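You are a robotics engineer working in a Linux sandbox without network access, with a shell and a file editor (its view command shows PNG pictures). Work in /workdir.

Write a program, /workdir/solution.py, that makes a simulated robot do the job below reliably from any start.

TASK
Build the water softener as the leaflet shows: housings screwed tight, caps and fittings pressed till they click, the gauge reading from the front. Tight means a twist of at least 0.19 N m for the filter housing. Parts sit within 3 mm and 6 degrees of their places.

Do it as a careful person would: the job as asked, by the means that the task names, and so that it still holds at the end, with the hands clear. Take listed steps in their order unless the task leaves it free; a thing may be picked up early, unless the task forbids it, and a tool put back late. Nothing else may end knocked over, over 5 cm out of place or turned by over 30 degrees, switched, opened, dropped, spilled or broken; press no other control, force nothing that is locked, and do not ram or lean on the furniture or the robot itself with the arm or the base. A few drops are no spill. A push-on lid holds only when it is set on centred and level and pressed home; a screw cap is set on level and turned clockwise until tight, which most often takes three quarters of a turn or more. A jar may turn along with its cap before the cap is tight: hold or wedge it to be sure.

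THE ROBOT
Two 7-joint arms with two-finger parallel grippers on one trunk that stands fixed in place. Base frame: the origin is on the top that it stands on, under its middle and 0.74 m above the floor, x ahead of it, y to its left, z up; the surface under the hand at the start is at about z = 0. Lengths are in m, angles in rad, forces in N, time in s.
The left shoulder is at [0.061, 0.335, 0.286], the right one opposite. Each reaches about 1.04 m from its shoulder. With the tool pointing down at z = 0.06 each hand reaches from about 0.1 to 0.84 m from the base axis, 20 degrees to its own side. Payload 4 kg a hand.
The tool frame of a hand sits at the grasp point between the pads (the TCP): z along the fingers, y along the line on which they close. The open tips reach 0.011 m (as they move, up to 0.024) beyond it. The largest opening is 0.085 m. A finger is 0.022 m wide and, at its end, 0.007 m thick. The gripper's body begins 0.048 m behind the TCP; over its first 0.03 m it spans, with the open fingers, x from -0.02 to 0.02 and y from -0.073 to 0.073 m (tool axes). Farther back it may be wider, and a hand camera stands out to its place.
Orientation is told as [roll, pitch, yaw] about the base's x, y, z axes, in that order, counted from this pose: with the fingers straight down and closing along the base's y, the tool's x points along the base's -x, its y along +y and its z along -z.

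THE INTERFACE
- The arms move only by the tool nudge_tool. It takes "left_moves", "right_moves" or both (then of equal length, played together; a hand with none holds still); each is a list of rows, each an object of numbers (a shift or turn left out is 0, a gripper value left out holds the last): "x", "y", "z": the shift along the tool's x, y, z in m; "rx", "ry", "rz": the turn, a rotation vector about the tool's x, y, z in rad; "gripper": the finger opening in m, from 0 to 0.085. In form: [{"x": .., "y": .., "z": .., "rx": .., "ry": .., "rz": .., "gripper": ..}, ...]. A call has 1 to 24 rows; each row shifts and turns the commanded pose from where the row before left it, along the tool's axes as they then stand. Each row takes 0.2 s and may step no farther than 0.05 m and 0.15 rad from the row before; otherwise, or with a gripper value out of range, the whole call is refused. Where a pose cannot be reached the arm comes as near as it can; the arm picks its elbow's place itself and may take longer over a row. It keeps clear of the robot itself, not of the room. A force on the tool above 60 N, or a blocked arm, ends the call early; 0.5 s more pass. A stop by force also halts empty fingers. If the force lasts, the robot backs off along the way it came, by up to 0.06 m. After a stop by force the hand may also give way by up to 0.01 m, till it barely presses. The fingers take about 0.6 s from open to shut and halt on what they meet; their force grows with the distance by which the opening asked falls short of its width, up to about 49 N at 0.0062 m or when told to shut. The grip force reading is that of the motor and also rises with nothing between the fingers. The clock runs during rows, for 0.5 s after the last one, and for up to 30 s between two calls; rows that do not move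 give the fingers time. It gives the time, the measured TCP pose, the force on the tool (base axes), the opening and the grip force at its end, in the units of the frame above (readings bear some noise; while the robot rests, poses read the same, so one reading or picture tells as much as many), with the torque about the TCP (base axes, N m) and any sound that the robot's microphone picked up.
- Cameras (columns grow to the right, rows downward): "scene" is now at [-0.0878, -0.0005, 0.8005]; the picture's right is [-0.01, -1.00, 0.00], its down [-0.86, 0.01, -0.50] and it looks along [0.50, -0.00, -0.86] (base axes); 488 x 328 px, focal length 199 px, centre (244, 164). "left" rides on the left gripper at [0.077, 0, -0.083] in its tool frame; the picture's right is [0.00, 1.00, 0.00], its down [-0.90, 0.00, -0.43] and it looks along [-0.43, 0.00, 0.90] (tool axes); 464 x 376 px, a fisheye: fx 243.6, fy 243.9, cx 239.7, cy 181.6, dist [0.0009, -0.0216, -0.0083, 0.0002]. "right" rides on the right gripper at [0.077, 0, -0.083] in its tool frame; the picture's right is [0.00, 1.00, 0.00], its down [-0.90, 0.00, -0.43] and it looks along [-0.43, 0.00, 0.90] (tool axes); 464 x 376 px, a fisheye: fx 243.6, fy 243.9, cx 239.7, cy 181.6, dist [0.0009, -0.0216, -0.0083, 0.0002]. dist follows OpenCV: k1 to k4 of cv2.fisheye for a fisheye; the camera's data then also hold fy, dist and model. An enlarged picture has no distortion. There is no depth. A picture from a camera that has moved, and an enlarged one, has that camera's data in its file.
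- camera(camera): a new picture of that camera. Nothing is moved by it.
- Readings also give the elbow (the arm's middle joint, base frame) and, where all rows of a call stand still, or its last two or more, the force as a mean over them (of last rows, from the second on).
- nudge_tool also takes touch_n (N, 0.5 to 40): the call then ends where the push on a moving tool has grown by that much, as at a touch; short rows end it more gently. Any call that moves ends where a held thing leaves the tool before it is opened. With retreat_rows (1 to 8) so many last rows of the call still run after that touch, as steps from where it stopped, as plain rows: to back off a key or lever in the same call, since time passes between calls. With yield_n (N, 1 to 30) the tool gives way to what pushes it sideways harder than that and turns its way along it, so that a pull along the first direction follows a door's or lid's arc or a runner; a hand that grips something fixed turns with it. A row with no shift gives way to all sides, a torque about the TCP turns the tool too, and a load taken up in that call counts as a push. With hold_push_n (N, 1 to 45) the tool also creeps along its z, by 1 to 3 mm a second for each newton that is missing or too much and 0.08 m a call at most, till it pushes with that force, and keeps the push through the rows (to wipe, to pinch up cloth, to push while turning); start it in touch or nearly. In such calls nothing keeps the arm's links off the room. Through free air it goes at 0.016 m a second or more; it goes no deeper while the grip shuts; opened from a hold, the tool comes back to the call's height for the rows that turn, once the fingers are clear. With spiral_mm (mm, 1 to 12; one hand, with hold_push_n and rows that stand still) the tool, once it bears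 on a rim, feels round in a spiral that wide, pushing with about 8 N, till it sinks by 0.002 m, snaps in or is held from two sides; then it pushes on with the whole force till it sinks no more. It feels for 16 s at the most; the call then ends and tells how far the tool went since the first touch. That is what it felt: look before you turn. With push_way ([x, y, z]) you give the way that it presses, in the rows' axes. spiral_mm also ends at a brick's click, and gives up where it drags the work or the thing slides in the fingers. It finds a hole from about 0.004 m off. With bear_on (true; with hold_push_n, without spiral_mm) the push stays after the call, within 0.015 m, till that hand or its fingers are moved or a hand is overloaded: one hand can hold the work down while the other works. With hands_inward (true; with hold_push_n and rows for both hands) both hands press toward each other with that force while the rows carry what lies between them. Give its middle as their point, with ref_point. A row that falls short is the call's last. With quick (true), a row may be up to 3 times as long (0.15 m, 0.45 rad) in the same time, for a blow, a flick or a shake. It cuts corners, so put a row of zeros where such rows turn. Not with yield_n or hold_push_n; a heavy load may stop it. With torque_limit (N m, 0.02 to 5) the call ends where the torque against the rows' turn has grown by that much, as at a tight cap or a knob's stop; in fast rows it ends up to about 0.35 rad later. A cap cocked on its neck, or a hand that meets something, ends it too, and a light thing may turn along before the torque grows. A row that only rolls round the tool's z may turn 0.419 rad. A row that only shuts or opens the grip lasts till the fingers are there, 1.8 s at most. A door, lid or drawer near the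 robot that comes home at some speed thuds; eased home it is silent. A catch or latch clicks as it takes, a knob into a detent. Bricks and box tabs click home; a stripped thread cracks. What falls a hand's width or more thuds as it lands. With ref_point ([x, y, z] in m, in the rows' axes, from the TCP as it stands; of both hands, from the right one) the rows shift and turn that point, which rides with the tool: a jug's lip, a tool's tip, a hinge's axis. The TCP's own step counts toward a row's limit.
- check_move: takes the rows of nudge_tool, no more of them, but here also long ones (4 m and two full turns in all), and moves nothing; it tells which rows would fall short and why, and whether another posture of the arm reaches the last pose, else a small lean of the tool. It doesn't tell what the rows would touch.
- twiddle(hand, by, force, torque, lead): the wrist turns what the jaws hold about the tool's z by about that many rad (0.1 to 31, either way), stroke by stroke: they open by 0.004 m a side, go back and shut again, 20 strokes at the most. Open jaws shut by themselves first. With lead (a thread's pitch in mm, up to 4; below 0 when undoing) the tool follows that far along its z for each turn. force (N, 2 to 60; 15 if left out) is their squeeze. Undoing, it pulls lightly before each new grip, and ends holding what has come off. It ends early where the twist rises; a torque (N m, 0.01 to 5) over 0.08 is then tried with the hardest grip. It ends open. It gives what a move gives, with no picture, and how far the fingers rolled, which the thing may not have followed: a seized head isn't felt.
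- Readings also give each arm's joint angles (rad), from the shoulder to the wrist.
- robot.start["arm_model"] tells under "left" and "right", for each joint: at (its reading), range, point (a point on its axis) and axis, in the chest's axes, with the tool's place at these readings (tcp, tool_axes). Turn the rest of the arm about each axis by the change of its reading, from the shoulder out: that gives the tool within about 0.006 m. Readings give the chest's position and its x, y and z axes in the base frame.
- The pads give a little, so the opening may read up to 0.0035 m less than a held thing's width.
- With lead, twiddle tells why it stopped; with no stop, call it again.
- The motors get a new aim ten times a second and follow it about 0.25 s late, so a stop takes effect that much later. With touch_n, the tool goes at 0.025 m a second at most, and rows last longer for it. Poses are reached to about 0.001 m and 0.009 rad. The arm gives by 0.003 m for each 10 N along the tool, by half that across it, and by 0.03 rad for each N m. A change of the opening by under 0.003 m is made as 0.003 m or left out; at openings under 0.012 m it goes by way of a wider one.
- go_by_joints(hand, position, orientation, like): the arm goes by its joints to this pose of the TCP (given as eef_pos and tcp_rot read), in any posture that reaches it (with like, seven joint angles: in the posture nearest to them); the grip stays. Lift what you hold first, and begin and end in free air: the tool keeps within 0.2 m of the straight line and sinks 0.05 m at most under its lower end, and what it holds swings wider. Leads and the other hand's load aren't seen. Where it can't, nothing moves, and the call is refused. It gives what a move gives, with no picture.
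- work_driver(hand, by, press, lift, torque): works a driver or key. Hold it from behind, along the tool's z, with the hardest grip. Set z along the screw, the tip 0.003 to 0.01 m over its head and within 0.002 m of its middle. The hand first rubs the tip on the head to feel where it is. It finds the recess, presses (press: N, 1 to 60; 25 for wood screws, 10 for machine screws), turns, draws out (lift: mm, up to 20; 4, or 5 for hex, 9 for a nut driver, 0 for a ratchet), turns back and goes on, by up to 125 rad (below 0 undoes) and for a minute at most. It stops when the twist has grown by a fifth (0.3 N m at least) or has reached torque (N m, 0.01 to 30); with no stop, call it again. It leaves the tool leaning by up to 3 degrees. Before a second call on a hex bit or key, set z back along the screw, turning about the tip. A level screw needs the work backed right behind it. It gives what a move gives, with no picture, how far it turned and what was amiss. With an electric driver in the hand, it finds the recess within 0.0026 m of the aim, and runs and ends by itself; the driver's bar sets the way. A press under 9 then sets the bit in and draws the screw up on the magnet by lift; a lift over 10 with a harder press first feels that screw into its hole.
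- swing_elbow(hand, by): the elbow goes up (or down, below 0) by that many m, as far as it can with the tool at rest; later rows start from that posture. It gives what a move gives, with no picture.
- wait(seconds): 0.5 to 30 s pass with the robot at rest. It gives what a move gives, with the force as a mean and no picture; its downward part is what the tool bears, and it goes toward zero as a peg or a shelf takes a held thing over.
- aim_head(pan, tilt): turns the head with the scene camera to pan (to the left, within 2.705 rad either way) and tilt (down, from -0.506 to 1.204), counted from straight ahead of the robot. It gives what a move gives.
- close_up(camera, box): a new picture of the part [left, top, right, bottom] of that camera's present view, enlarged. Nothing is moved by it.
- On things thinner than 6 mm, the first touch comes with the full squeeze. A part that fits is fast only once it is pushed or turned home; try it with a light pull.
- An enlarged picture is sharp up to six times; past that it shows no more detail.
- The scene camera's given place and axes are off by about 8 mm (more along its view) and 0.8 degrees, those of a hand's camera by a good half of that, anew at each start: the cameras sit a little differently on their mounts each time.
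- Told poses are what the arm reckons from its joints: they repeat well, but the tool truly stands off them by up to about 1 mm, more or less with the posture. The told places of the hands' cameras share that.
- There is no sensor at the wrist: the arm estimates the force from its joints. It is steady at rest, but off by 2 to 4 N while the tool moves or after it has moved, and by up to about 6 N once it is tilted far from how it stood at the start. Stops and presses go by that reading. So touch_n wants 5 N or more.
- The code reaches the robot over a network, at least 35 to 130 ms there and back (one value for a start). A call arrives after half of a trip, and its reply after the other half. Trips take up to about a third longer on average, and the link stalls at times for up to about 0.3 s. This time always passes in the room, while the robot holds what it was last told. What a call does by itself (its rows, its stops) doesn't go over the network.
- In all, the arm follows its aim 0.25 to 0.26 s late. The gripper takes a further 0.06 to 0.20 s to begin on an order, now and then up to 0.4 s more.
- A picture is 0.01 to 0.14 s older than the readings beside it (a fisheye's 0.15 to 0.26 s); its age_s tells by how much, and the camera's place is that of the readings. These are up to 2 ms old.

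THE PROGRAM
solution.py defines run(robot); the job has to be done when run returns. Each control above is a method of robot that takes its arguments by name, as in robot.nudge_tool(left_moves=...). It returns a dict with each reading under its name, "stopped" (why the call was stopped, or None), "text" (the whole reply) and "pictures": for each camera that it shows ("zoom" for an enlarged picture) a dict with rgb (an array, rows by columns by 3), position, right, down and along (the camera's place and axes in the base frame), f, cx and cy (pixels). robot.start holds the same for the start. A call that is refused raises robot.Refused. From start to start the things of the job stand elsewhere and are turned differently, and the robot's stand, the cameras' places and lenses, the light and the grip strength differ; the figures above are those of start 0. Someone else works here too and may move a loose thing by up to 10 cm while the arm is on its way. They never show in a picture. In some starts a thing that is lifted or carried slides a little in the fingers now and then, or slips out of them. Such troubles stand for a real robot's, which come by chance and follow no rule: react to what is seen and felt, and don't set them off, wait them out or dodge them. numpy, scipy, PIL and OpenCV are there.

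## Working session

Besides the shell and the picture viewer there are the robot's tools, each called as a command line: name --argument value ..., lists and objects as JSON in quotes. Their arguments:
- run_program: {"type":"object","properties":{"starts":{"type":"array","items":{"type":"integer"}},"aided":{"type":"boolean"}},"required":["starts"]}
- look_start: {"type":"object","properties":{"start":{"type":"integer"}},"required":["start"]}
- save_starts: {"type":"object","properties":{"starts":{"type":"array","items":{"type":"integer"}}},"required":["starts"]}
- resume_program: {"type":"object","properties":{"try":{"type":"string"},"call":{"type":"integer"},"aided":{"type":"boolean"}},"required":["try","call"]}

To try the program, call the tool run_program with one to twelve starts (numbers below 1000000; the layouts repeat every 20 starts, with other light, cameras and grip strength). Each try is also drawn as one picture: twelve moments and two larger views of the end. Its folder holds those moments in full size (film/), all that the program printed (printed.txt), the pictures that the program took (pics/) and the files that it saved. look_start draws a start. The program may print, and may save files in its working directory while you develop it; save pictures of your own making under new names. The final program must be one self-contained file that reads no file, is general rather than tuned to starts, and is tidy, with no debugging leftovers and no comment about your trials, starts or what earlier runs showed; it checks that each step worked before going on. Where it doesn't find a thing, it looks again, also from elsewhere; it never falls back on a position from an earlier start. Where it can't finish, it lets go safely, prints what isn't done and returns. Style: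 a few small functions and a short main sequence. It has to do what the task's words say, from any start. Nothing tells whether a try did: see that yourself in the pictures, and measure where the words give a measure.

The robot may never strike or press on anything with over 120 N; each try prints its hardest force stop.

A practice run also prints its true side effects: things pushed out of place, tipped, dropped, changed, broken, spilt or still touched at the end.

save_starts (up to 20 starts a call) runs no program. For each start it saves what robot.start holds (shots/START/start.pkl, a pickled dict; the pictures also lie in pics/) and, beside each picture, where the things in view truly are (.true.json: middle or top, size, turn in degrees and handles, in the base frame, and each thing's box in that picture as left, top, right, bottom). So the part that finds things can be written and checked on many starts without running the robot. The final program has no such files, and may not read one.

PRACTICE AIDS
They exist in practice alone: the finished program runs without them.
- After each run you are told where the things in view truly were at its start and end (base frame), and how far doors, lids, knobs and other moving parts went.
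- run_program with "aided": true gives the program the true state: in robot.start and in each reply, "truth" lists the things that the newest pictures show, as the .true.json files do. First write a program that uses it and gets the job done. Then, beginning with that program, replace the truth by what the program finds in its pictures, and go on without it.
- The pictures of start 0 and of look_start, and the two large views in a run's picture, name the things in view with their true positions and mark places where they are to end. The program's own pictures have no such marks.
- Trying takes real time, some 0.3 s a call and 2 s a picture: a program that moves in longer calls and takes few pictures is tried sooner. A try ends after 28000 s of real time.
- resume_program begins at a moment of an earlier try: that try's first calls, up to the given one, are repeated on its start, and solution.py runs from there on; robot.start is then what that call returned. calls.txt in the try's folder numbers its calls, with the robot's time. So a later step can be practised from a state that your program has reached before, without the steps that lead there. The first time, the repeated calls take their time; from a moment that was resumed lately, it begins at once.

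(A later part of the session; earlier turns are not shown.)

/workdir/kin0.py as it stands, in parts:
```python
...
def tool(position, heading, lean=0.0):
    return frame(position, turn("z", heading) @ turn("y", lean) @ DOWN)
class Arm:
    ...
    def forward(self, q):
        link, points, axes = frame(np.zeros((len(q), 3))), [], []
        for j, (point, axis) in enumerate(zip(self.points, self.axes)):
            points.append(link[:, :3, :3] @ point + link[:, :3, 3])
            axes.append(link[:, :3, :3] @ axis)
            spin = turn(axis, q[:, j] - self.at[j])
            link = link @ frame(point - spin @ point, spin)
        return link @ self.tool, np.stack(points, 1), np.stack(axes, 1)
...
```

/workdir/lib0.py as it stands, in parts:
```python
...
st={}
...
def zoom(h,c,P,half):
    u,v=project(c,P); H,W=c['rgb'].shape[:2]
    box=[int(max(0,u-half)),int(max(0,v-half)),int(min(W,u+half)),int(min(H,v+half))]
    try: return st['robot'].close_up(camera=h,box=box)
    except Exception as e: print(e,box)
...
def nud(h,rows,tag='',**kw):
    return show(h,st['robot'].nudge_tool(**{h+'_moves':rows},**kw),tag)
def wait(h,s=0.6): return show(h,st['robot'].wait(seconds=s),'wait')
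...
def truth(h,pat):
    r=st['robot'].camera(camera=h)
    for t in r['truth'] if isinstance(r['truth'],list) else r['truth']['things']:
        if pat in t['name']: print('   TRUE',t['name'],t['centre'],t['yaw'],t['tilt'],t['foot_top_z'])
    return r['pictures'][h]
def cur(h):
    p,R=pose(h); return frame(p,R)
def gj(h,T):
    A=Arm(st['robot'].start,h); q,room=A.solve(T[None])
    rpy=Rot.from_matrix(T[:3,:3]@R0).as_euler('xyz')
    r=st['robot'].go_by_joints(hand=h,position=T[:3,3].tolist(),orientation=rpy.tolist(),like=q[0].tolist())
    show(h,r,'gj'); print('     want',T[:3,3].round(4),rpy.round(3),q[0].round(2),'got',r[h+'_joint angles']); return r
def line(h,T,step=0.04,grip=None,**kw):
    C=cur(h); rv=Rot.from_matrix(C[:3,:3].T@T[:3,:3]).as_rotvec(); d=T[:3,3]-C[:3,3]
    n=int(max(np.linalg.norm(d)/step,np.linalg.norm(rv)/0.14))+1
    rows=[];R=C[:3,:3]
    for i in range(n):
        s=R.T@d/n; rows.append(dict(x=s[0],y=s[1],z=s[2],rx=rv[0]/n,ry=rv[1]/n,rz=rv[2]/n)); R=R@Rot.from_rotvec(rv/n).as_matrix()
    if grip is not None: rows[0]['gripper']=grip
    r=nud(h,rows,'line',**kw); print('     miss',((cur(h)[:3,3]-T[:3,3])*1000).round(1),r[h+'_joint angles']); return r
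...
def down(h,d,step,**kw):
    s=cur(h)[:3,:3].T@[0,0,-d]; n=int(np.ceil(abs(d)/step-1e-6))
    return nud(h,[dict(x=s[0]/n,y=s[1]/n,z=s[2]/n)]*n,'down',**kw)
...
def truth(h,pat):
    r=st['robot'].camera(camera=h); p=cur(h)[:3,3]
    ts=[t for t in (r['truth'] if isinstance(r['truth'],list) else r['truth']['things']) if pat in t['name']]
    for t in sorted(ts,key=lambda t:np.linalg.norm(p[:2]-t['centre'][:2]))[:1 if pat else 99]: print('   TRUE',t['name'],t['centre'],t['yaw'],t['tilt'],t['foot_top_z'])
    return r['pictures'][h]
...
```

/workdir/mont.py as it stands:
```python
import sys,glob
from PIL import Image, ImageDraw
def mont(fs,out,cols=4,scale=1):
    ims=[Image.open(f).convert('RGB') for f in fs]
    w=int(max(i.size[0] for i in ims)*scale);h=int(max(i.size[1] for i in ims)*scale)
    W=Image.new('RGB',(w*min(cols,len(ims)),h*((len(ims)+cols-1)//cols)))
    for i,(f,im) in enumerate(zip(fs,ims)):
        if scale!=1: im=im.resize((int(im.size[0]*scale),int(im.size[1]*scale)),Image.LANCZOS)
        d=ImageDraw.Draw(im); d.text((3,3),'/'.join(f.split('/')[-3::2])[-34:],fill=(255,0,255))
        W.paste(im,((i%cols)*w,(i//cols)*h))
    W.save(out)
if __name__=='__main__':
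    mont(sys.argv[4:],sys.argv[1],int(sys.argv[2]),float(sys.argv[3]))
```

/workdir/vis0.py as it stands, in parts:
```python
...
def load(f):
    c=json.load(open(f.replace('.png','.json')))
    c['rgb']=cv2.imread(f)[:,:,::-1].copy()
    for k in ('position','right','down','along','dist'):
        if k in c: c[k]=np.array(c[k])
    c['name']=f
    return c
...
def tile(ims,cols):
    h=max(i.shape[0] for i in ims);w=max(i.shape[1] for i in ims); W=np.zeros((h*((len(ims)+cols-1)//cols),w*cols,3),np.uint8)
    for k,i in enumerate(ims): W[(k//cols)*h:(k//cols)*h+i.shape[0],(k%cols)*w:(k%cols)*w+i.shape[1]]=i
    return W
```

View /workdir/runs/011_start1/film.png

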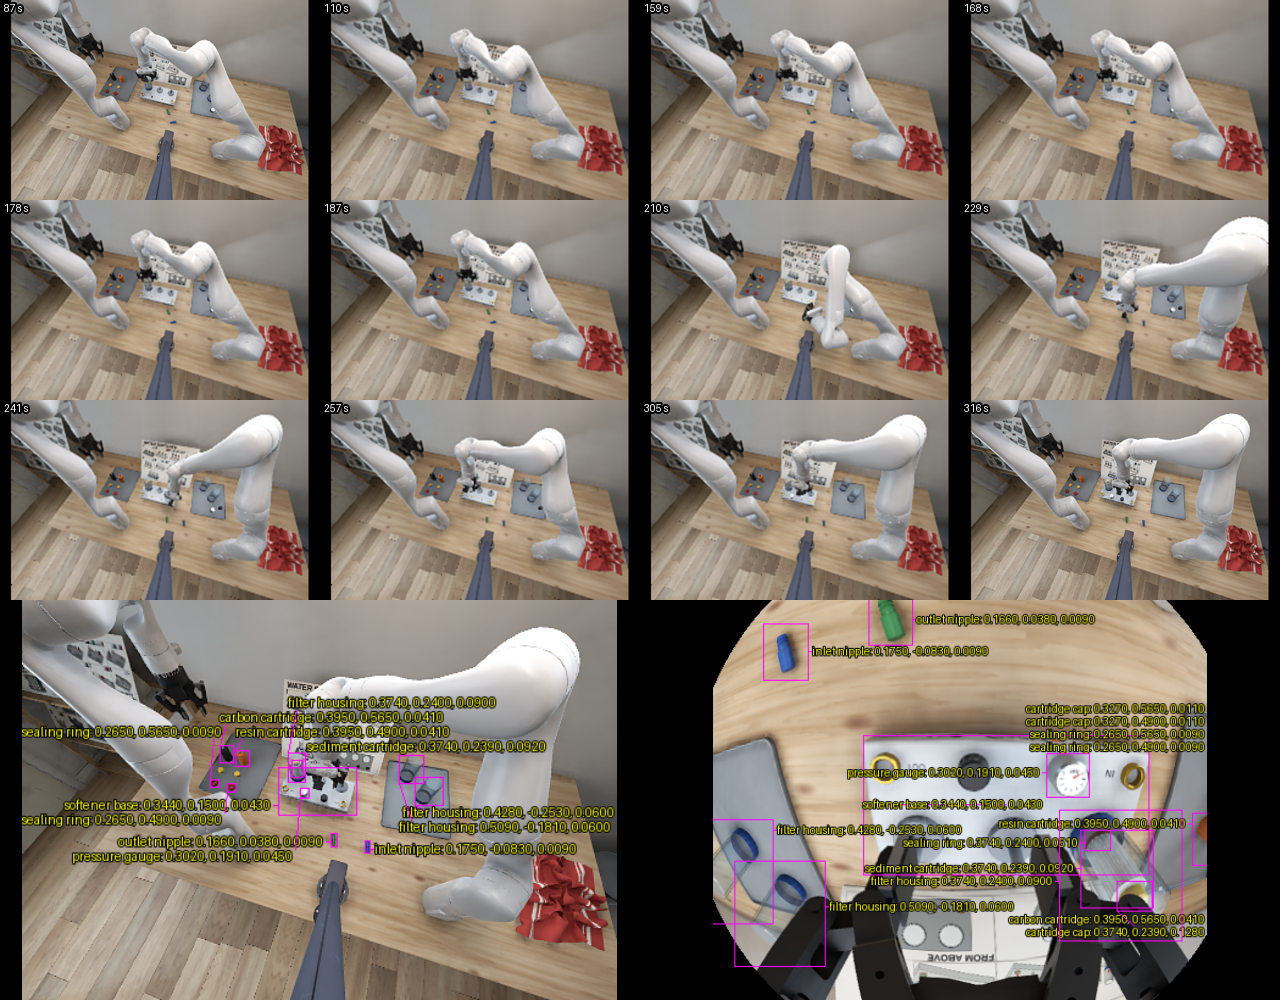

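```bash
cd /workdir && tail -12 runs/011_start1/calls.txt; cat kin0.py lib0.py > solution.py && cat >> solution.py <<'EOF'
def run(robot):
    st['r']=robot.start; st['robot']=robot
    st['r']=robot.wait(seconds=0.5)
    h='right'
    line(h,tool([0.302,0.11,0.10],0)); wait(h)
    c=truth(h,'knob'); zoom(h,c,[0.302,0.11,0.045],38); zoom(h,c,[0.302,0.19,0.045],38)
    line(h,tool([0.302,0.11,0.085],0),grip=0.0); wait(h,1)
    down(h,0.012,0.002,touch_n=6); wait(h)
    nud(h,[{}]*8,'push',hold_push_n=25); nud(h,[{}]*8,'push',hold_push_n=35); nud(h,[{}]*8,'push',hold_push_n=45); wait(h)
    line(h,tool([0.302,0.11,0.085],0));down(h,0.012,0.002,touch_n=6); wait(h)
    line(h,tool([0.302,0.11,0.12],0),grip=0.05); c=truth(h,'knob'); zoom(h,c,[0.302,0.11,0.045],38)
    line(h,tool([0.25,0.05,0.2],0));
    c=truth(h,''); zoom(h,c,[0.166,0.038,0.009],38); zoom(h,c,[0.175,-0.083,0.009],38)
EOF
```

```text
161 289.0 s nudge_tool
162 290.4 s nudge_tool
163 305.5 s go_by_joints
164 306.4 s nudge_tool
165 306.5 s camera
166 308.2 s nudge_tool
167 308.3 s camera
168 312.4 s nudge_tool
169 312.5 s camera
170 314.5 s nudge_tool
171 315.7 s nudge_tool
172 315.8 s camera
```

resume_program --try "011_start1" --call 172 --aided true

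```text
start 1: the program ran to its end; ended at 338 s after 24 calls; force stops 0; side effects: none; picture: runs/012_start1/film.png
truly, at the start (base frame, m): softener base middle [0.345, 0.15, 0.043], turned -90.0 degrees; sealing ring middle [0.265, 0.415, 0.009], turned -90.0 degrees; sediment cartridge middle [0.395, 0.415, 0.041], turned -90.0 degrees; sealing ring middle [0.265, 0.49, 0.009], turned -90.0 degrees; resin cartridge middle [0.395, 0.49, 0.041], turned -90.0 degrees; sealing ring middle [0.265, 0.565, 0.009], turned -90.0 degrees; carbon cartridge middle [0.395, 0.565, 0.041], turned -90.0 degrees; cartridge cap middle [0.327, 0.415, 0.011], turned -90.0 degrees; filter housing middle [0.412, -0.162, 0.06], turned -87.0 degrees; cartridge cap middle [0.327, 0.49, 0.011], turned -90.0 degrees; filter housing middle [0.428, -0.253, 0.06], turned -87.0 degrees; cartridge cap middle [0.327, 0.565, 0.011], turned -90.0 degrees; filter housing middle [0.509, -0.181, 0.06], turned -87.0 degrees; inlet nipple middle [0.161, -0.01, 0.009], turned 118.0 degrees; outlet nipple middle [0.227, 0.043, 0.009], turned 39.0 degrees; pressure gauge middle [0.328, -0.267, 0.015], turned -87.0 degrees
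truly, at the end (base frame, m): softener base middle [0.344, 0.15, 0.043], turned -91.0 degrees; sealing ring middle [0.374, 0.24, 0.051], turned -149.0 degrees; sediment cartridge middle [0.374, 0.239, 0.092], turned -150.0 degrees; sealing ring middle [0.265, 0.49, 0.009], turned -90.0 degrees; resin cartridge middle [0.395, 0.49, 0.041], turned -90.0 degrees; sealing ring middle [0.265, 0.565, 0.009], turned -90.0 degrees; carbon cartridge middle [0.395, 0.565, 0.041], turned -90.0 degrees; cartridge cap middle [0.374, 0.239, 0.128], turned -155.0 degrees; filter housing middle [0.374, 0.24, 0.09], turned -21.0 degrees; cartridge cap middle [0.327, 0.49, 0.011], turned -90.0 degrees; filter housing middle [0.428, -0.253, 0.06], turned -87.0 degrees; cartridge cap middle [0.327, 0.565, 0.011], turned -90.0 degrees; filter housing middle [0.509, -0.181, 0.06], turned -87.0 degrees; inlet nipple middle [0.175, -0.083, 0.009], turned -74.0 degrees; outlet nipple middle [0.166, 0.036, 0.008], turned -60.0 degrees; pressure gauge middle [0.302, 0.191, 0.045], turned -77.0 degrees
0.0] F [-1.5, -0.6, 0.6] M [-0.04, -0.32, 0.11] w 0.0 33.4 |  {}
push 326.4 [0.302, 0.1107, 0.0783] [0.002, -0.002, 0.004] F [-5.2, -6.6, 24.6] M [-0.28, -0.18, 0.09] w 0.0 33.8 |  {}
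push 328.6 [0.3021, 0.1107, 0.077] [0.002, -0.002, 0.004] F [-7.0, -10.1, 35.6] M [-0.3, -0.15, 0.12] w 0.0 33.6 |  {'heard': 'snap'}
push 330.7 [0.3021, 0.1107, 0.077] [0.004, -0.002, 0.004] F [-8.4, -13.1, 44.9] M [-0.38, -0.1, 0.13] w 0.0 34.0 |  {}
wait 331.9 [0.3021, 0.1107, 0.077] [0.004, -0.002, 0.004] F [-8.4, -13.0, 44.9] M [-0.38, -0.09, 0.11] w 0.0 34.2 |  {}
line 332.7 [0.302, 0.1105, 0.0771] [0.002, -0.002, -0.002] F [-5.5, -7.3, 31.2] M [-0.21, -0.27, 0.23] w 0.0 34.5 |  {}
     miss [ 0.   0.5 -7.9] [1.012, 0.717, -0.084, 1.62, 0.077, 0.806, 2.011]
down 333.9 [0.3017, 0.1099, 0.0773] [-0.006, 0.002, -0.003] F [-3.0, -0.6, 1.8] M [-0.06, -0.24, 0.08] w 0.0 34.0 | stopped in row 3 (right hand): TOUCH {}
wait 335.1 [0.3023, 0.1097, 0.0773] [-0.006, 0.002, -0.005] F [-2.3, 0.0, 0.4] M [-0.04, -0.39, -0.04] w 0.0 34.1 |  {}
line 336.1 [0.3008, 0.1084, 0.1195] [0.0, -0.002, 0.002] F [-2.1, 0.1, -0.9] M [-0.11, -0.47, -0.02] w 0.0495 0.0 |  {}
     miss [-1.2 -1.6 -0.5] [1.0, 0.649, -0.105, 1.587, 0.082, 0.911, 2.007]
line 337.7 [0.251, 0.0507, 0.2003] [0.002, -0.004, 0.002] F [-0.9, 0.7, 0.0] M [-0.17, -0.33, 0.11] w 0.0495 0.0 |  {}
     miss [1.  0.7 0.3] [0.997, 0.393, -0.148, 1.737, 0.068, 1.014, 1.972]
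   TRUE outlet nipple [0.166, 0.036, 0.008] -60.0 90 [-0.002, 0.019]
   TRUE softener base [0.344, 0.15, 0.043] -91.0 0 [0.0, 0.086]
   TRUE pressure gauge [0.302, 0.191, 0.045] -77.0 0 [0.034, 0.056]
   TRUE inlet nipple [0.175, -0.083, 0.009] -74.0 90 [-0.003, 0.02]
   TRUE sediment cartridge [0.374, 0.239, 0.092] -150.0 0 [0.055, 0.128]
   TRUE cartridge cap [0.374, 0.239, 0.128] -155.0 0 [0.121, 0.135]
   TRUE sealing ring [0.374, 0.24, 0.051] -149.0 0 [0.046, 0.055]
   TRUE filter housing [0.374, 0.24, 0.09] -21.0 0 [0.035, 0.146]
   TRUE filter housing [0.509, -0.181, 0.06] -87.0 0 [0.004, 0.115]
   TRUE filter housing [0.428, -0.253, 0.06] -87.0 0 [0.004, 0.115]
   TRUE sealing ring [0.265, 0.49, 0.009] -90.0 0 [0.004, 0.013]
   TRUE cartridge cap [0.327, 0.49, 0.011] -90.0 0 [0.004, 0.018]
   TRUE resin cartridge [0.395, 0.49, 0.041] -90.0 0 [0.004, 0.077]
   TRUE sealing ring [0.265, 0.565, 0.009] -90.0 0 [0.004, 0.013]
   TRUE cartridge cap [0.327, 0.565, 0.011] -90.0 0 [0.004, 0.018]
   TRUE carbon cartridge [0.395, 0.565, 0.041] -90.0 0 [0.004, 0.077]
```

```bash
cd /workdir && head -20 runs/012_start1/printed.txt | cut -c1-230; ls runs/012_start1/pics; python - <<'EOF'
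import json,glob
for f in sorted(glob.glob('runs/01[12]_start1/pics/*.true.json'))[-14:]:
    t=json.load(open(f)); t=t if isinstance(t,list) else t['things']
    print(f,[(x['name'],x['centre'],x['yaw']) for x in t if 'gauge' in x['name']])
EOF
python mont.py tmp/a.png 3 1 runs/012_start1/pics/*zoom.png runs/012_start1/pics/*right.png
```

```text
line 317.1 [0.3022, 0.1106, 0.1004] [0.002, 0.0, 0.0] F [-2.7, 0.3, -0.4] M [-0.13, -0.5, 0.06] w 0.0552 0.1 |  {}
     miss [0.2 0.6 0.4] [1.023, 0.679, -0.066, 1.6, 0.054, 0.862, 2.03]
wait 318.2 [0.3021, 0.1104, 0.1003] [0.002, 0.0, 0.0] F [-2.7, 0.5, -0.4] M [-0.16, -0.52, 0.04] w 0.0552 0.1 |  {}
line 319.7 [0.3018, 0.1096, 0.0847] [-0.005, -0.004, 0.0] F [-1.8, 0.9, -0.2] M [-0.15, -0.45, 0.05] w 0.0 33.5 |  {}
     miss [-0.2 -0.4 -0.3] [1.028, 0.703, -0.065, 1.613, 0.065, 0.829, 2.021]
wait 321.3 [0.3018, 0.1096, 0.0847] [-0.005, -0.004, 0.0] F [-1.8, 0.8, -0.3] M [-0.13, -0.44, 0.05] w 0.0 33.5 |  {}
down 323.1 [0.3019, 0.1103, 0.0787] [-0.005, -0.004, 0.0] F [-1.4, -0.7, 0.8] M [-0.05, -0.3, 0.13] w 0.0 34.2 | stopped in row 6 (right hand): TOUCH {}
wait 324.2 [0.3019, 0.1103, 0.0787] [-0.005, -0.004, 0.0] F [-1.5, -0.6, 0.6] M [-0.04, -0.32, 0.11] w 0.0 33.4 |  {}
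push 326.4 [0.302, 0.1107, 0.0783] [0.002, -0.002, 0.004] F [-5.2, -6.6, 24.6] M [-0.28, -0.18, 0.09] w 0.0 33.8 |  {}
push 328.6 [0.3021, 0.1107, 0.077] [0.002, -0.002, 0.004] F [-7.0, -10.1, 35.6] M [-0.3, -0.15, 0.12] w 0.0 33.6 |  {'heard': 'snap'}
push 330.7 [0.3021, 0.1107, 0.077] [0.004, -0.002, 0.004] F [-8.4, -13.1, 44.9] M [-0.38, -0.1, 0.13] w 0.0 34.0 |  {}
wait 331.9 [0.3021, 0.1107, 0.077] [0.004, -0.002, 0.004] F [-8.4, -13.0, 44.9] M [-0.38, -0.09, 0.11] w 0.0 34.2 |  {}
line 332.7 [0.302, 0.1105, 0.0771] [0.002, -0.002, -0.002] F [-5.5, -7.3, 31.2] M [-0.21, -0.27, 0.23] w 0.0 34.5 |  {}
     miss [ 0.   0.5 -7.9] [1.012, 0.717, -0.084, 1.62, 0.077, 0.806, 2.011]
down 333.9 [0.3017, 0.1099, 0.0773] [-0.006, 0.002, -0.003] F [-3.0, -0.6, 1.8] M [-0.06, -0.24, 0.08] w 0.0 34.0 | stopped in row 3 (right hand): TOUCH {}
wait 335.1 [0.3023, 0.1097, 0.0773] [-0.006, 0.002, -0.005] F [-2.3, 0.0, 0.4] M [-0.04, -0.39, -0.04] w 0.0 34.1 |  {}
line 336.1 [0.3008, 0.1084, 0.1195] [0.0, -0.002, 0.002] F [-2.1, 0.1, -0.9] M [-0.11, -0.47, -0.02] w 0.0495 0.0 |  {}
     miss [-1.2 -1.6 -0.5] [1.0, 0.649, -0.105, 1.587, 0.082, 0.911, 2.007]
line 337.7 [0.251, 0.0507, 0.2003] [0.002, -0.004, 0.002] F [-0.9, 0.7, 0.0] M [-0.17, -0.33, 0.11] w 0.0495 0.0 |  {}
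     miss [1.  0.7 0.3] [0.997, 0.393, -0.148, 1.737, 0.068, 1.014, 1.972]
205_right.json
205_right.png
209_right.json
209_right.png
210_zoom.json
210_zoom.png
211_zoom.json
211_zoom.png
225_right.json
225_right.png
226_zoom.json
226_zoom.png
228_right.json
228_right.png
229_zoom.json
229_zoom.png
230_zoom.json
230_zoom.png
```

View /workdir/tmp/a.png

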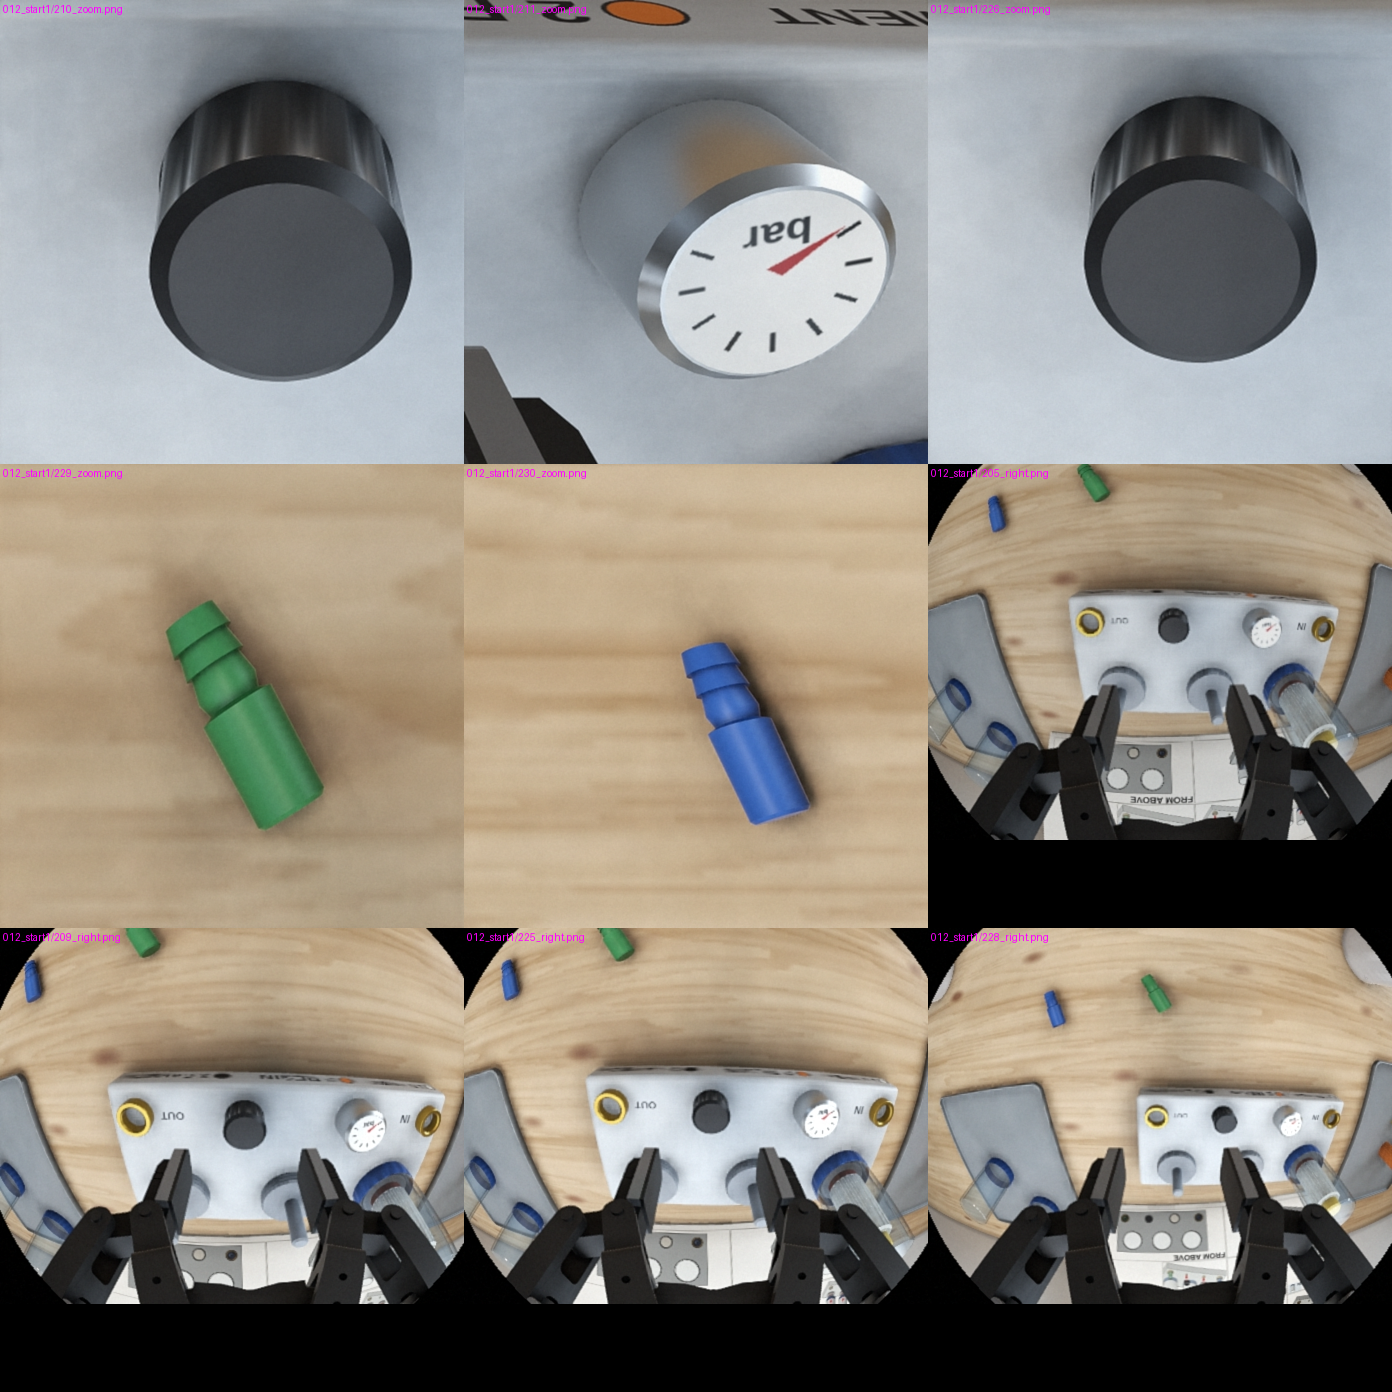

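```bash
cd /workdir && tail -2 runs/012_start1/calls.txt; cat kin0.py lib0.py > solution.py && cat >> solution.py <<'EOF'
def run(robot):
    st['r']=robot.start; st['robot']=robot
    st['r']=robot.wait(seconds=0.5)
    h='right'
    truth(h,'gauge')
    for i in range(2): wait(h,8); truth(h,'gauge')
    line(h,tool([0.302,0.11,0.10],0),grip=0.0); line(h,tool([0.302,0.11,0.083],0)); truth(h,'gauge')
    down(h,0.012,0.002,touch_n=6); truth(h,'gauge')
    nud(h,[{}]*8,'push',hold_push_n=25); truth(h,'gauge'); nud(h,[{}]*8,'push',hold_push_n=45); truth(h,'gauge'); wait(h,3); truth(h,'gauge')
    down(h,-0.05,0.02); truth(h,'gauge')
    line(h,tool([0.302,0.191,0.12],0),grip=0.05); line(h,tool([0.302,0.191,0.065],0)); nud(h,[dict(gripper=0.0)]); truth(h,'gauge')
    nud(h,[dict(rz=0.1)]*2); truth(h,'gauge'); nud(h,[dict(gripper=0.05)]); truth(h,'gauge'); down(h,-0.05,0.02); truth(h,'gauge'); wait(h,10); truth(h,'gauge')
EOF
```

```text
195 337.8 s close_up
196 337.8 s close_up
```

resume_program --try "012_start1" --call 196 --aided true

```text
start 1: the program ran to its end; ended at 387 s after 31 calls; force stops 0; side effects: none; picture: runs/013_start1/film.png
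truly, at the start (base frame, m): softener base middle [0.345, 0.15, 0.043], turned -90.0 degrees; sealing ring middle [0.265, 0.415, 0.009], turned -90.0 degrees; sediment cartridge middle [0.395, 0.415, 0.041], turned -90.0 degrees; sealing ring middle [0.265, 0.49, 0.009], turned -90.0 degrees; resin cartridge middle [0.395, 0.49, 0.041], turned -90.0 degrees; sealing ring middle [0.265, 0.565, 0.009], turned -90.0 degrees; carbon cartridge middle [0.395, 0.565, 0.041], turned -90.0 degrees; cartridge cap middle [0.327, 0.415, 0.011], turned -90.0 degrees; filter housing middle [0.412, -0.162, 0.06], turned -87.0 degrees; cartridge cap middle [0.327, 0.49, 0.011], turned -90.0 degrees; filter housing middle [0.428, -0.253, 0.06], turned -87.0 degrees; cartridge cap middle [0.327, 0.565, 0.011], turned -90.0 degrees; filter housing middle [0.509, -0.181, 0.06], turned -87.0 degrees; inlet nipple middle [0.161, -0.01, 0.009], turned 118.0 degrees; outlet nipple middle [0.227, 0.043, 0.009], turned 39.0 degrees; pressure gauge middle [0.328, -0.267, 0.015], turned -87.0 degrees
truly, at the end (base frame, m): softener base middle [0.344, 0.15, 0.043], turned -91.0 degrees; sealing ring middle [0.374, 0.24, 0.051], turned -149.0 degrees; sediment cartridge middle [0.374, 0.239, 0.092], turned -150.0 degrees; sealing ring middle [0.265, 0.49, 0.009], turned -90.0 degrees; resin cartridge middle [0.395, 0.49, 0.041], turned -90.0 degrees; sealing ring middle [0.265, 0.565, 0.009], turned -90.0 degrees; carbon cartridge middle [0.395, 0.565, 0.041], turned -90.0 degrees; cartridge cap middle [0.374, 0.239, 0.128], turned -155.0 degrees; filter housing middle [0.374, 0.24, 0.09], turned -21.0 degrees; cartridge cap middle [0.327, 0.49, 0.011], turned -90.0 degrees; filter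 housing middle [0.428, -0.253, 0.06], turned -87.0 degrees; cartridge cap middle [0.327, 0.565, 0.011], turned -90.0 degrees; filter housing middle [0.509, -0.181, 0.06], turned -87.0 degrees; inlet nipple middle [0.175, -0.083, 0.009], turned -74.0 degrees; outlet nipple middle [0.166, 0.036, 0.008], turned -60.0 degrees; pressure gauge middle [0.302, 0.191, 0.045], turned -85.0 degrees
.005, -0.005] F [-1.7, -0.4, 1.0] M [-0.27, -0.46, 0.15] w 0.0 32.2 |  {}
     miss [ 0.9  0.4 -0.1] [1.004, 0.712, -0.093, 1.606, 0.075, 0.831, 2.011]
   TRUE pressure gauge [0.302, 0.191, 0.045] -77.0 0 [0.034, 0.056]
down 360.4 [0.3018, 0.1105, 0.0774] [-0.002, 0.007, -0.005] F [-1.6, 0.0, 1.7] M [-0.27, -0.41, 0.21] w 0.0 33.8 | stopped in row 6 (right hand): TOUCH {}
   TRUE pressure gauge [0.302, 0.191, 0.045] -77.0 0 [0.034, 0.056]
push 362.6 [0.3019, 0.1105, 0.0772] [0.002, 0.003, -0.005] F [-5.3, -7.3, 25.6] M [-0.46, -0.28, 0.22] w 0.0 34.0 |  {}
   TRUE pressure gauge [0.302, 0.191, 0.045] -77.0 0 [0.034, 0.056]
push 364.8 [0.3019, 0.1105, 0.0771] [0.003, 0.003, -0.005] F [-8.7, -13.7, 46.3] M [-0.62, -0.17, 0.22] w 0.0 34.2 |  {}
   TRUE pressure gauge [0.302, 0.191, 0.045] -77.0 0 [0.034, 0.056]
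wait 368.5 [0.3019, 0.1106, 0.0771] [0.003, 0.003, -0.005] F [-8.6, -13.7, 46.3] M [-0.61, -0.16, 0.21] w 0.0 33.5 |  {}
   TRUE pressure gauge [0.302, 0.191, 0.045] -77.0 0 [0.034, 0.056]
down 369.7 [0.3026, 0.1099, 0.1039] [0.002, 0.003, -0.005] F [-0.6, 1.2, -0.8] M [-0.44, -0.33, 0.08] w 0.0 32.5 |  {}
   TRUE pressure gauge [0.302, 0.191, 0.045] -77.0 0 [0.034, 0.056]
line 371.1 [0.3013, 0.1918, 0.1191] [0.0, -0.004, 0.002] F [-0.7, 1.2, 0.7] M [-0.18, -0.26, -0.01] w 0.0504 0.0 |  {}
     miss [-0.7  0.8 -0.9] [1.091, 0.798, -0.089, 1.281, 0.075, 1.065, 1.955]
line 372.0 [0.3019, 0.1904, 0.065] [0.0, 0.004, 0.002] F [-2.0, 0.6, 0.0] M [-0.11, -0.45, 0.27] w 0.0504 0.1 |  {}
     miss [-0.1 -0.6  0. ] [1.08, 0.869, -0.096, 1.33, 0.087, 0.948, 1.95]
 373.2 [0.3021, 0.1908, 0.0651] [0.0, 0.004, 0.002] F [-1.8, 1.9, -0.1] M [-0.08, -0.42, 0.18] w 0.0312 44.0 |  {}
   TRUE pressure gauge [0.302, 0.191, 0.045] -77.0 0 [0.034, 0.056]
 374.3 [0.3021, 0.1907, 0.0655] [0.0, 0.005, -0.195] F [-0.5, 1.3, 0.1] M [-0.22, -0.22, 0.16] w 0.0312 43.5 |  {}
   TRUE pressure gauge [0.302, 0.191, 0.045] -85.0 0 [0.034, 0.056]
 375.3 [0.302, 0.1907, 0.0653] [0.0, 0.006, -0.2] F [-0.5, 1.0, -0.1] M [-0.21, -0.2, 0.05] w 0.0495 0.0 |  {}
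   TRUE pressure gauge [0.302, 0.191, 0.045] -85.0 0 [0.034, 0.056]
down 376.5 [0.3019, 0.1906, 0.1151] [0.0, 0.006, -0.2] F [-0.5, 0.1, -1.3] M [-0.01, -0.36, 0.02] w 0.0495 0.0 |  {}
   TRUE pressure gauge [0.302, 0.191, 0.045] -85.0 0 [0.034, 0.056]
wait 387.1 [0.302, 0.1906, 0.1157] [0.0, 0.006, -0.199] F [-0.5, 0.4, -1.3] M [-0.04, -0.35, 0.16] w 0.0495 0.1 |  {}
   TRUE pressure gauge [0.302, 0.191, 0.045] -85.0 0 [0.034, 0.056]
```

```bash
cd /workdir; cat $(ls -d runs/*|tail -1)/printed.txt | cut -c1-200 | grep -v "miss\|want"
```

```text
   TRUE pressure gauge [0.302, 0.191, 0.045] -77.0 0 [0.034, 0.056]
wait 347.6 [0.251, 0.0508, 0.2004] [0.0, -0.002, 0.001] F [-1.0, 0.7, -0.1] M [-0.18, -0.34, 0.12] w 0.0495 0.0 |  {}
   TRUE pressure gauge [0.302, 0.191, 0.045] -77.0 0 [0.034, 0.056]
wait 356.2 [0.251, 0.0508, 0.2004] [0.0, -0.002, 0.001] F [-0.9, 0.7, -0.2] M [-0.17, -0.32, 0.12] w 0.0495 0.0 |  {}
   TRUE pressure gauge [0.302, 0.191, 0.045] -77.0 0 [0.034, 0.056]
line 357.8 [0.3011, 0.1099, 0.0995] [-0.002, 0.0, 0.003] F [-2.0, -0.1, 0.3] M [-0.01, -0.45, 0.02] w 0.0 32.2 |  {}
line 358.5 [0.3029, 0.1104, 0.0829] [-0.002, 0.005, -0.005] F [-1.7, -0.4, 1.0] M [-0.27, -0.46, 0.15] w 0.0 32.2 |  {}
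   TRUE pressure gauge [0.302, 0.191, 0.045] -77.0 0 [0.034, 0.056]
down 360.4 [0.3018, 0.1105, 0.0774] [-0.002, 0.007, -0.005] F [-1.6, 0.0, 1.7] M [-0.27, -0.41, 0.21] w 0.0 33.8 | stopped in row 6 (right hand): TOUCH {}
   TRUE pressure gauge [0.302, 0.191, 0.045] -77.0 0 [0.034, 0.056]
push 362.6 [0.3019, 0.1105, 0.0772] [0.002, 0.003, -0.005] F [-5.3, -7.3, 25.6] M [-0.46, -0.28, 0.22] w 0.0 34.0 |  {}
   TRUE pressure gauge [0.302, 0.191, 0.045] -77.0 0 [0.034, 0.056]
push 364.8 [0.3019, 0.1105, 0.0771] [0.003, 0.003, -0.005] F [-8.7, -13.7, 46.3] M [-0.62, -0.17, 0.22] w 0.0 34.2 |  {}
   TRUE pressure gauge [0.302, 0.191, 0.045] -77.0 0 [0.034, 0.056]
wait 368.5 [0.3019, 0.1106, 0.0771] [0.003, 0.003, -0.005] F [-8.6, -13.7, 46.3] M [-0.61, -0.16, 0.21] w 0.0 33.5 |  {}
   TRUE pressure gauge [0.302, 0.191, 0.045] -77.0 0 [0.034, 0.056]
down 369.7 [0.3026, 0.1099, 0.1039] [0.002, 0.003, -0.005] F [-0.6, 1.2, -0.8] M [-0.44, -0.33, 0.08] w 0.0 32.5 |  {}
   TRUE pressure gauge [0.302, 0.191, 0.045] -77.0 0 [0.034, 0.056]
line 371.1 [0.3013, 0.1918, 0.1191] [0.0, -0.004, 0.002] F [-0.7, 1.2, 0.7] M [-0.18, -0.26, -0.01] w 0.0504 0.0 |  {}
line 372.0 [0.3019, 0.1904, 0.065] [0.0, 0.004, 0.002] F [-2.0, 0.6, 0.0] M [-0.11, -0.45, 0.27] w 0.0504 0.1 |  {}
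 373.2 [0.3021, 0.1908, 0.0651] [0.0, 0.004, 0.002] F [-1.8, 1.9, -0.1] M [-0.08, -0.42, 0.18] w 0.0312 44.0 |  {}
   TRUE pressure gauge [0.302, 0.191, 0.045] -77.0 0 [0.034, 0.056]
 374.3 [0.3021, 0.1907, 0.0655] [0.0, 0.005, -0.195] F [-0.5, 1.3, 0.1] M [-0.22, -0.22, 0.16] w 0.0312 43.5 |  {}
   TRUE pressure gauge [0.302, 0.191, 0.045] -85.0 0 [0.034, 0.056]
 375.3 [0.302, 0.1907, 0.0653] [0.0, 0.006, -0.2] F [-0.5, 1.0, -0.1] M [-0.21, -0.2, 0.05] w 0.0495 0.0 |  {}
   TRUE pressure gauge [0.302, 0.191, 0.045] -85.0 0 [0.034, 0.056]
down 376.5 [0.3019, 0.1906, 0.1151] [0.0, 0.006, -0.2] F [-0.5, 0.1, -1.3] M [-0.01, -0.36, 0.02] w 0.0495 0.0 |  {}
   TRUE pressure gauge [0.302, 0.191, 0.045] -85.0 0 [0.034, 0.056]
wait 387.1 [0.302, 0.1906, 0.1157] [0.0, 0.006, -0.199] F [-0.5, 0.4, -1.3] M [-0.04, -0.35, 0.16] w 0.0495 0.1 |  {}
   TRUE pressure gauge [0.302, 0.191, 0.045] -85.0 0 [0.034, 0.056]
```

```bash
cd /workdir && python - <<'EOF'
import pickle,json,numpy as np
exec(open('kin0.py').read())
np.set_printoptions(precision=3,suppress=True,linewidth=170)
s=pickle.load(open('shots/1/start.pkl','rb'))
for side in ('left','right'):
    A=Arm(s,side); print(A.shoulder,A.lengths,A.limit[:,1],A.sense); print(A.forward(np.zeros((1,7)))[1][0])
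for i in range(20):
    T={}
    for c in ('scene','left','right'):
        t=json.load(open(f'shots/{i}/pics/000_{c}.true.json')); t=t if isinstance(t,list) else t['things']
        for x in t: T[(x['name'],tuple(x['centre']))]=x
    g=lambda n:[(tuple(x['centre'][:3]),x['yaw']) for x in T.values() if n in x['name']]
    print(i,'base',g('base'),'in',g('inlet'),'out',g('outlet'),'gauge',g('gauge'),'knob',g('knob'),'leaf',g('leaflet'))
print(t[0])
EOF
```

```text
[0.06  0.33  0.286] [0.421 0.314 0.309] [3.054 2.199 3.054 2.531 3.054 2.042 3.054] [-1.  1.  1.  1.  1.  1.  1.]
[[0.06  0.33  0.158]
 [0.06  0.335 0.286]
 [0.06  0.342 0.496]
 [0.06  0.335 0.707]
 [0.06  0.329 0.915]
 [0.06  0.329 1.021]
 [0.06  0.329 1.188]]
[ 0.06  -0.33   0.286] [0.421 0.314 0.31 ] [3.054 2.199 3.054 2.531 3.054 2.042 3.054] [ 1.  1. -1.  1. -1.  1. -1.]
[[ 0.06  -0.33   0.158]
 [ 0.06  -0.335  0.286]
 [ 0.06  -0.342  0.496]
 [ 0.06  -0.335  0.707]
 [ 0.06  -0.329  0.915]
 [ 0.06  -0.329  1.021]
 [ 0.06  -0.329  1.188]]
0 base [((0.409, -0.153, 0.043), 131.0)] in [((0.398, -0.375, 0.009), -60.0)] out [((0.458, -0.426, 0.009), 97.0)] gauge [((0.66, -0.443, 0.015), -49.0)] knob [] leaf []
1 base [((0.345, 0.15, 0.043), -90.0)] in [((0.161, -0.01, 0.009), 118.0)] out [((0.227, 0.043, 0.009), 39.0)] gauge [((0.328, -0.267, 0.015), -87.0)] knob [] leaf []
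2 base [((0.433, -0.192, 0.043), -175.0)] in [((0.47, -0.479, 0.009), -19.0)] out [((0.523, -0.454, 0.009), -176.0)] gauge [((0.684, -0.445, 0.015), -48.0)] knob [] leaf []
3 base [((0.444, 0.158, 0.043), 48.0)] in [((0.185, 0.216, 0.009), -100.0)] out [((0.108, -0.033, 0.013), 48.0)] gauge [((0.09, -0.111, 0.015), -133.0)] knob [] leaf []
4 base [((0.352, -0.143, 0.043), 139.0)] in [((0.589, -0.472, 0.013), -44.0)] out [((0.453, -0.34, 0.009), -8.0)] gauge [((0.637, -0.46, 0.015), -44.0)] knob [] leaf []
5 base [((0.394, -0.177, 0.043), -37.0)] in [((0.392, -0.37, 0.009), -164.0)] out [((0.564, -0.417, 0.013), -90.0)] gauge [((0.633, -0.456, 0.015), -45.0)] knob [] leaf []
6 base [((0.228, 0.036, 0.043), -114.0)] in [((0.129, -0.218, 0.009), -174.0)] out [((0.186, -0.271, 0.013), 69.0)] gauge [((0.221, -0.4, 0.015), -90.0)] knob [] leaf []
7 base [((0.393, 0.164, 0.043), 72.0)] in [((0.152, 0.144, 0.009), 76.0)] out [((0.132, 0.013, 0.012), -50.0)] gauge [((0.087, -0.105, 0.015), -126.0)] knob [] leaf []
8 base [((0.33, 0.085, 0.043), 3.0)] in [((0.231, -0.124, 0.009), 3.0)] out [((0.305, -0.254, 0.013), 169.0)] gauge [((0.301, -0.364, 0.015), -82.0)] knob [] leaf []
9 base [((0.27, 0.13, 0.043), -12.0)] in [((0.184, -0.092, 0.009), 54.0)] out [((0.131, -0.169, 0.009), -143.0)] gauge [((0.254, -0.341, 0.015), -95.0)] knob [] leaf []
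10 base [((0.366, 0.121, 0.043), -43.0)] in [((0.175, -0.139, 0.009), -146.0)] out [((0.217, -0.072, 0.009), 11.0)] gauge [((0.349, -0.306, 0.015), -83.0)] knob [] leaf []
11 base [((0.407, 0.151, 0.043), -138.0)] in [((0.11, 0.108, 0.009), -150.0)] out [((0.187, 0.145, 0.009), -84.0)] gauge [((0.089, -0.107, 0.015), -126.0)] knob [] leaf []
12 base [((0.178, 0.063, 0.043), -99.0)] in [((0.114, -0.123, 0.009), 59.0)] out [((0.026, -0.184, 0.009), -127.0)] gauge [((0.183, -0.346, 0.015), -88.0)] knob [] leaf []
13 base [((0.372, 0.075, 0.043), 142.0)] in [((0.222, -0.119, 0.009), 92.0)] out [((0.175, -0.068, 0.009), -89.0)] gauge [((0.332, -0.299, 0.015), -92.0)] knob [] leaf []
14 base [((0.414, -0.153, 0.043), -24.0)] in [((0.397, -0.427, 0.009), 157.0)] out [((0.52, -0.457, 0.009), 135.0)] gauge [((0.666, -0.441, 0.015), -56.0)] knob [] leaf []
15 base [((0.209, 0.033, 0.043), -112.0)] in [((0.048, -0.241, 0.009), -38.0)] out [((0.199, -0.222, 0.013), 28.0)] gauge [((0.175, -0.32, 0.015), -90.0)] knob [] leaf []
16 base [((0.387, -0.191, 0.043), -55.0)] in [((0.377, -0.39, 0.009), 126.0)] out [((0.479, -0.368, 0.009), -147.0)] gauge [((0.655, -0.476, 0.015), -55.0)] knob [] leaf []
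17 base [((0.366, 0.145, 0.043), -38.0)] in [((0.206, -0.048, 0.009), -2.0)] out [((0.215, -0.16, 0.009), -116.0)] gauge [((0.336, -0.305, 0.015), -94.0)] knob [] leaf []
18 base [((0.403, -0.147, 0.043), -32.0)] in [((0.43, -0.389, 0.009), -19.0)] out [((0.506, -0.481, 0.009), 83.0)] gauge [((0.633, -0.456, 0.015), -45.0)] knob [] leaf []
19 base [((0.209, 0.064, 0.043), -95.0)] in [((0.091, -0.08, 0.009), 102.0)] out [((0.203, -0.243, 0.013), 124.0)] gauge [((0.225, -0.32, 0.015), -90.0)] knob [] leaf []
{'name': 'softener base', 'centre': [0.209, 0.064, 0.043], 'size': [0.276, 0.132, 0.086], 'yaw': -95.0, 'tilt': 0, 'foot_top_z': [0.0, 0.086], 'box': [210, -19, 394, 82]}
```

```bash
cd /workdir && python - <<'EOF'
import cv2,numpy as np
ims=[]
for i in (15,12,7,3,6,19):
    for c in ('scene',):
        im=cv2.imread(f'shots/{i}/pics/000_{c}.png')[110:280,190:410]
        ims.append(cv2.resize(im,None,fx=2.8,fy=2.8,interpolation=cv2.INTER_CUBIC))
from vis0 import tile
cv2.imwrite('tmp/a.png',tile(ims,3))
EOF
```

```text
(no output)
```

View /workdir/tmp/a.png

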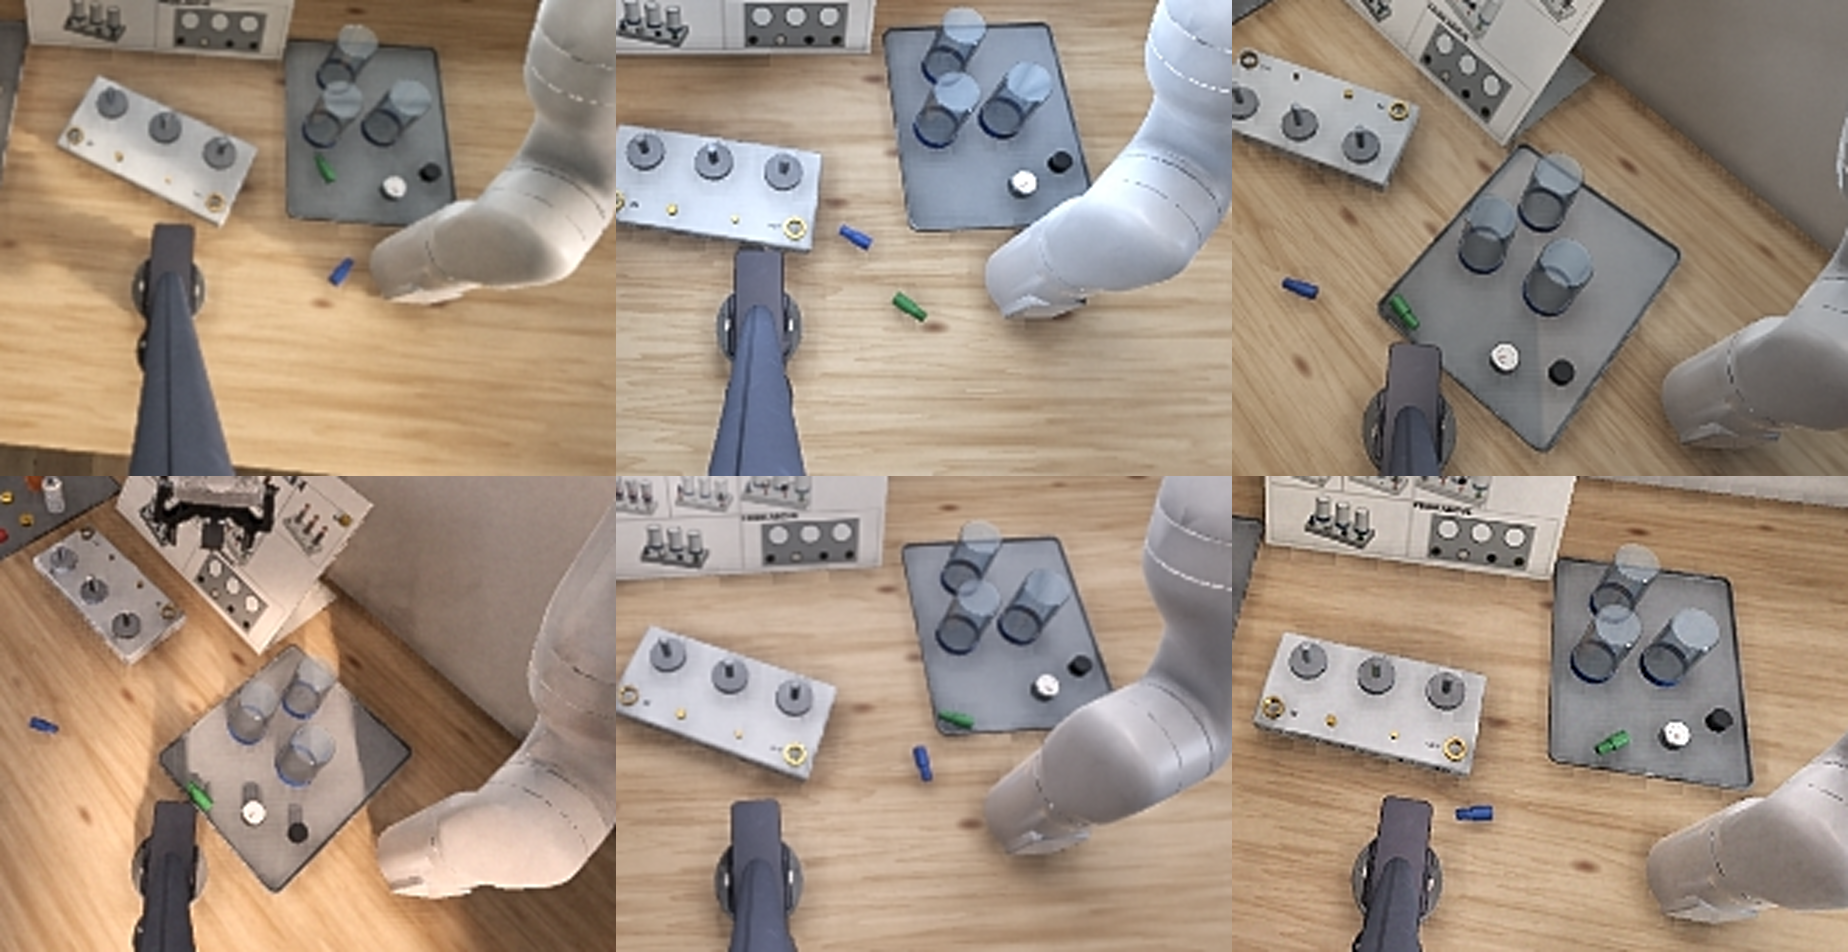

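```bash
cd /workdir && cat kin0.py lib0.py > solution.py && cat >> solution.py <<'EOF'
def run(robot):
    st['r']=robot.start; st['robot']=robot
    st['r']=robot.wait(seconds=0.5)
    gj('right',tool([0.33,-0.40,0.30],0.6)); 
    h='left'
    gj(h,tool([0.25,0.18,0.22],0.5,0.0)); robot.camera(camera=h)
    line(h,tool([0.22,0.18,0.22],0.7,0.5)); wait(h); robot.camera(camera=h)
    h='right'
    gj(h,tool([0.22,-0.18,0.20],-0.6,0.5)); wait(h); robot.camera(camera=h)
    line(h,tool([0.20,-0.18,0.16],0.0,0.7)); wait(h); robot.camera(camera=h)
    line(h,tool([0.20,-0.2,0.16],0.8,0.7)); wait(h); robot.camera(camera=h)
    robot.close_up(camera='scene',box=[190,170,400,320])
    for tgt in ([0.0,0.0,0.1],[0.0,0.0,0.2],[0.06,-0.33,0.05],[0.05,-0.24,0.03],[0.1,-0.03,0.03]):
        C=cur(h); d=np.array(tgt)-C[:3,3]; n=20; s=C[:3,:3].T@d/n
        r=robot.check_move(right_moves=[dict(x=s[0],y=s[1],z=s[2])]*n); print(tgt,r['text'][:600])
EOF
```

```text
(no output)
```

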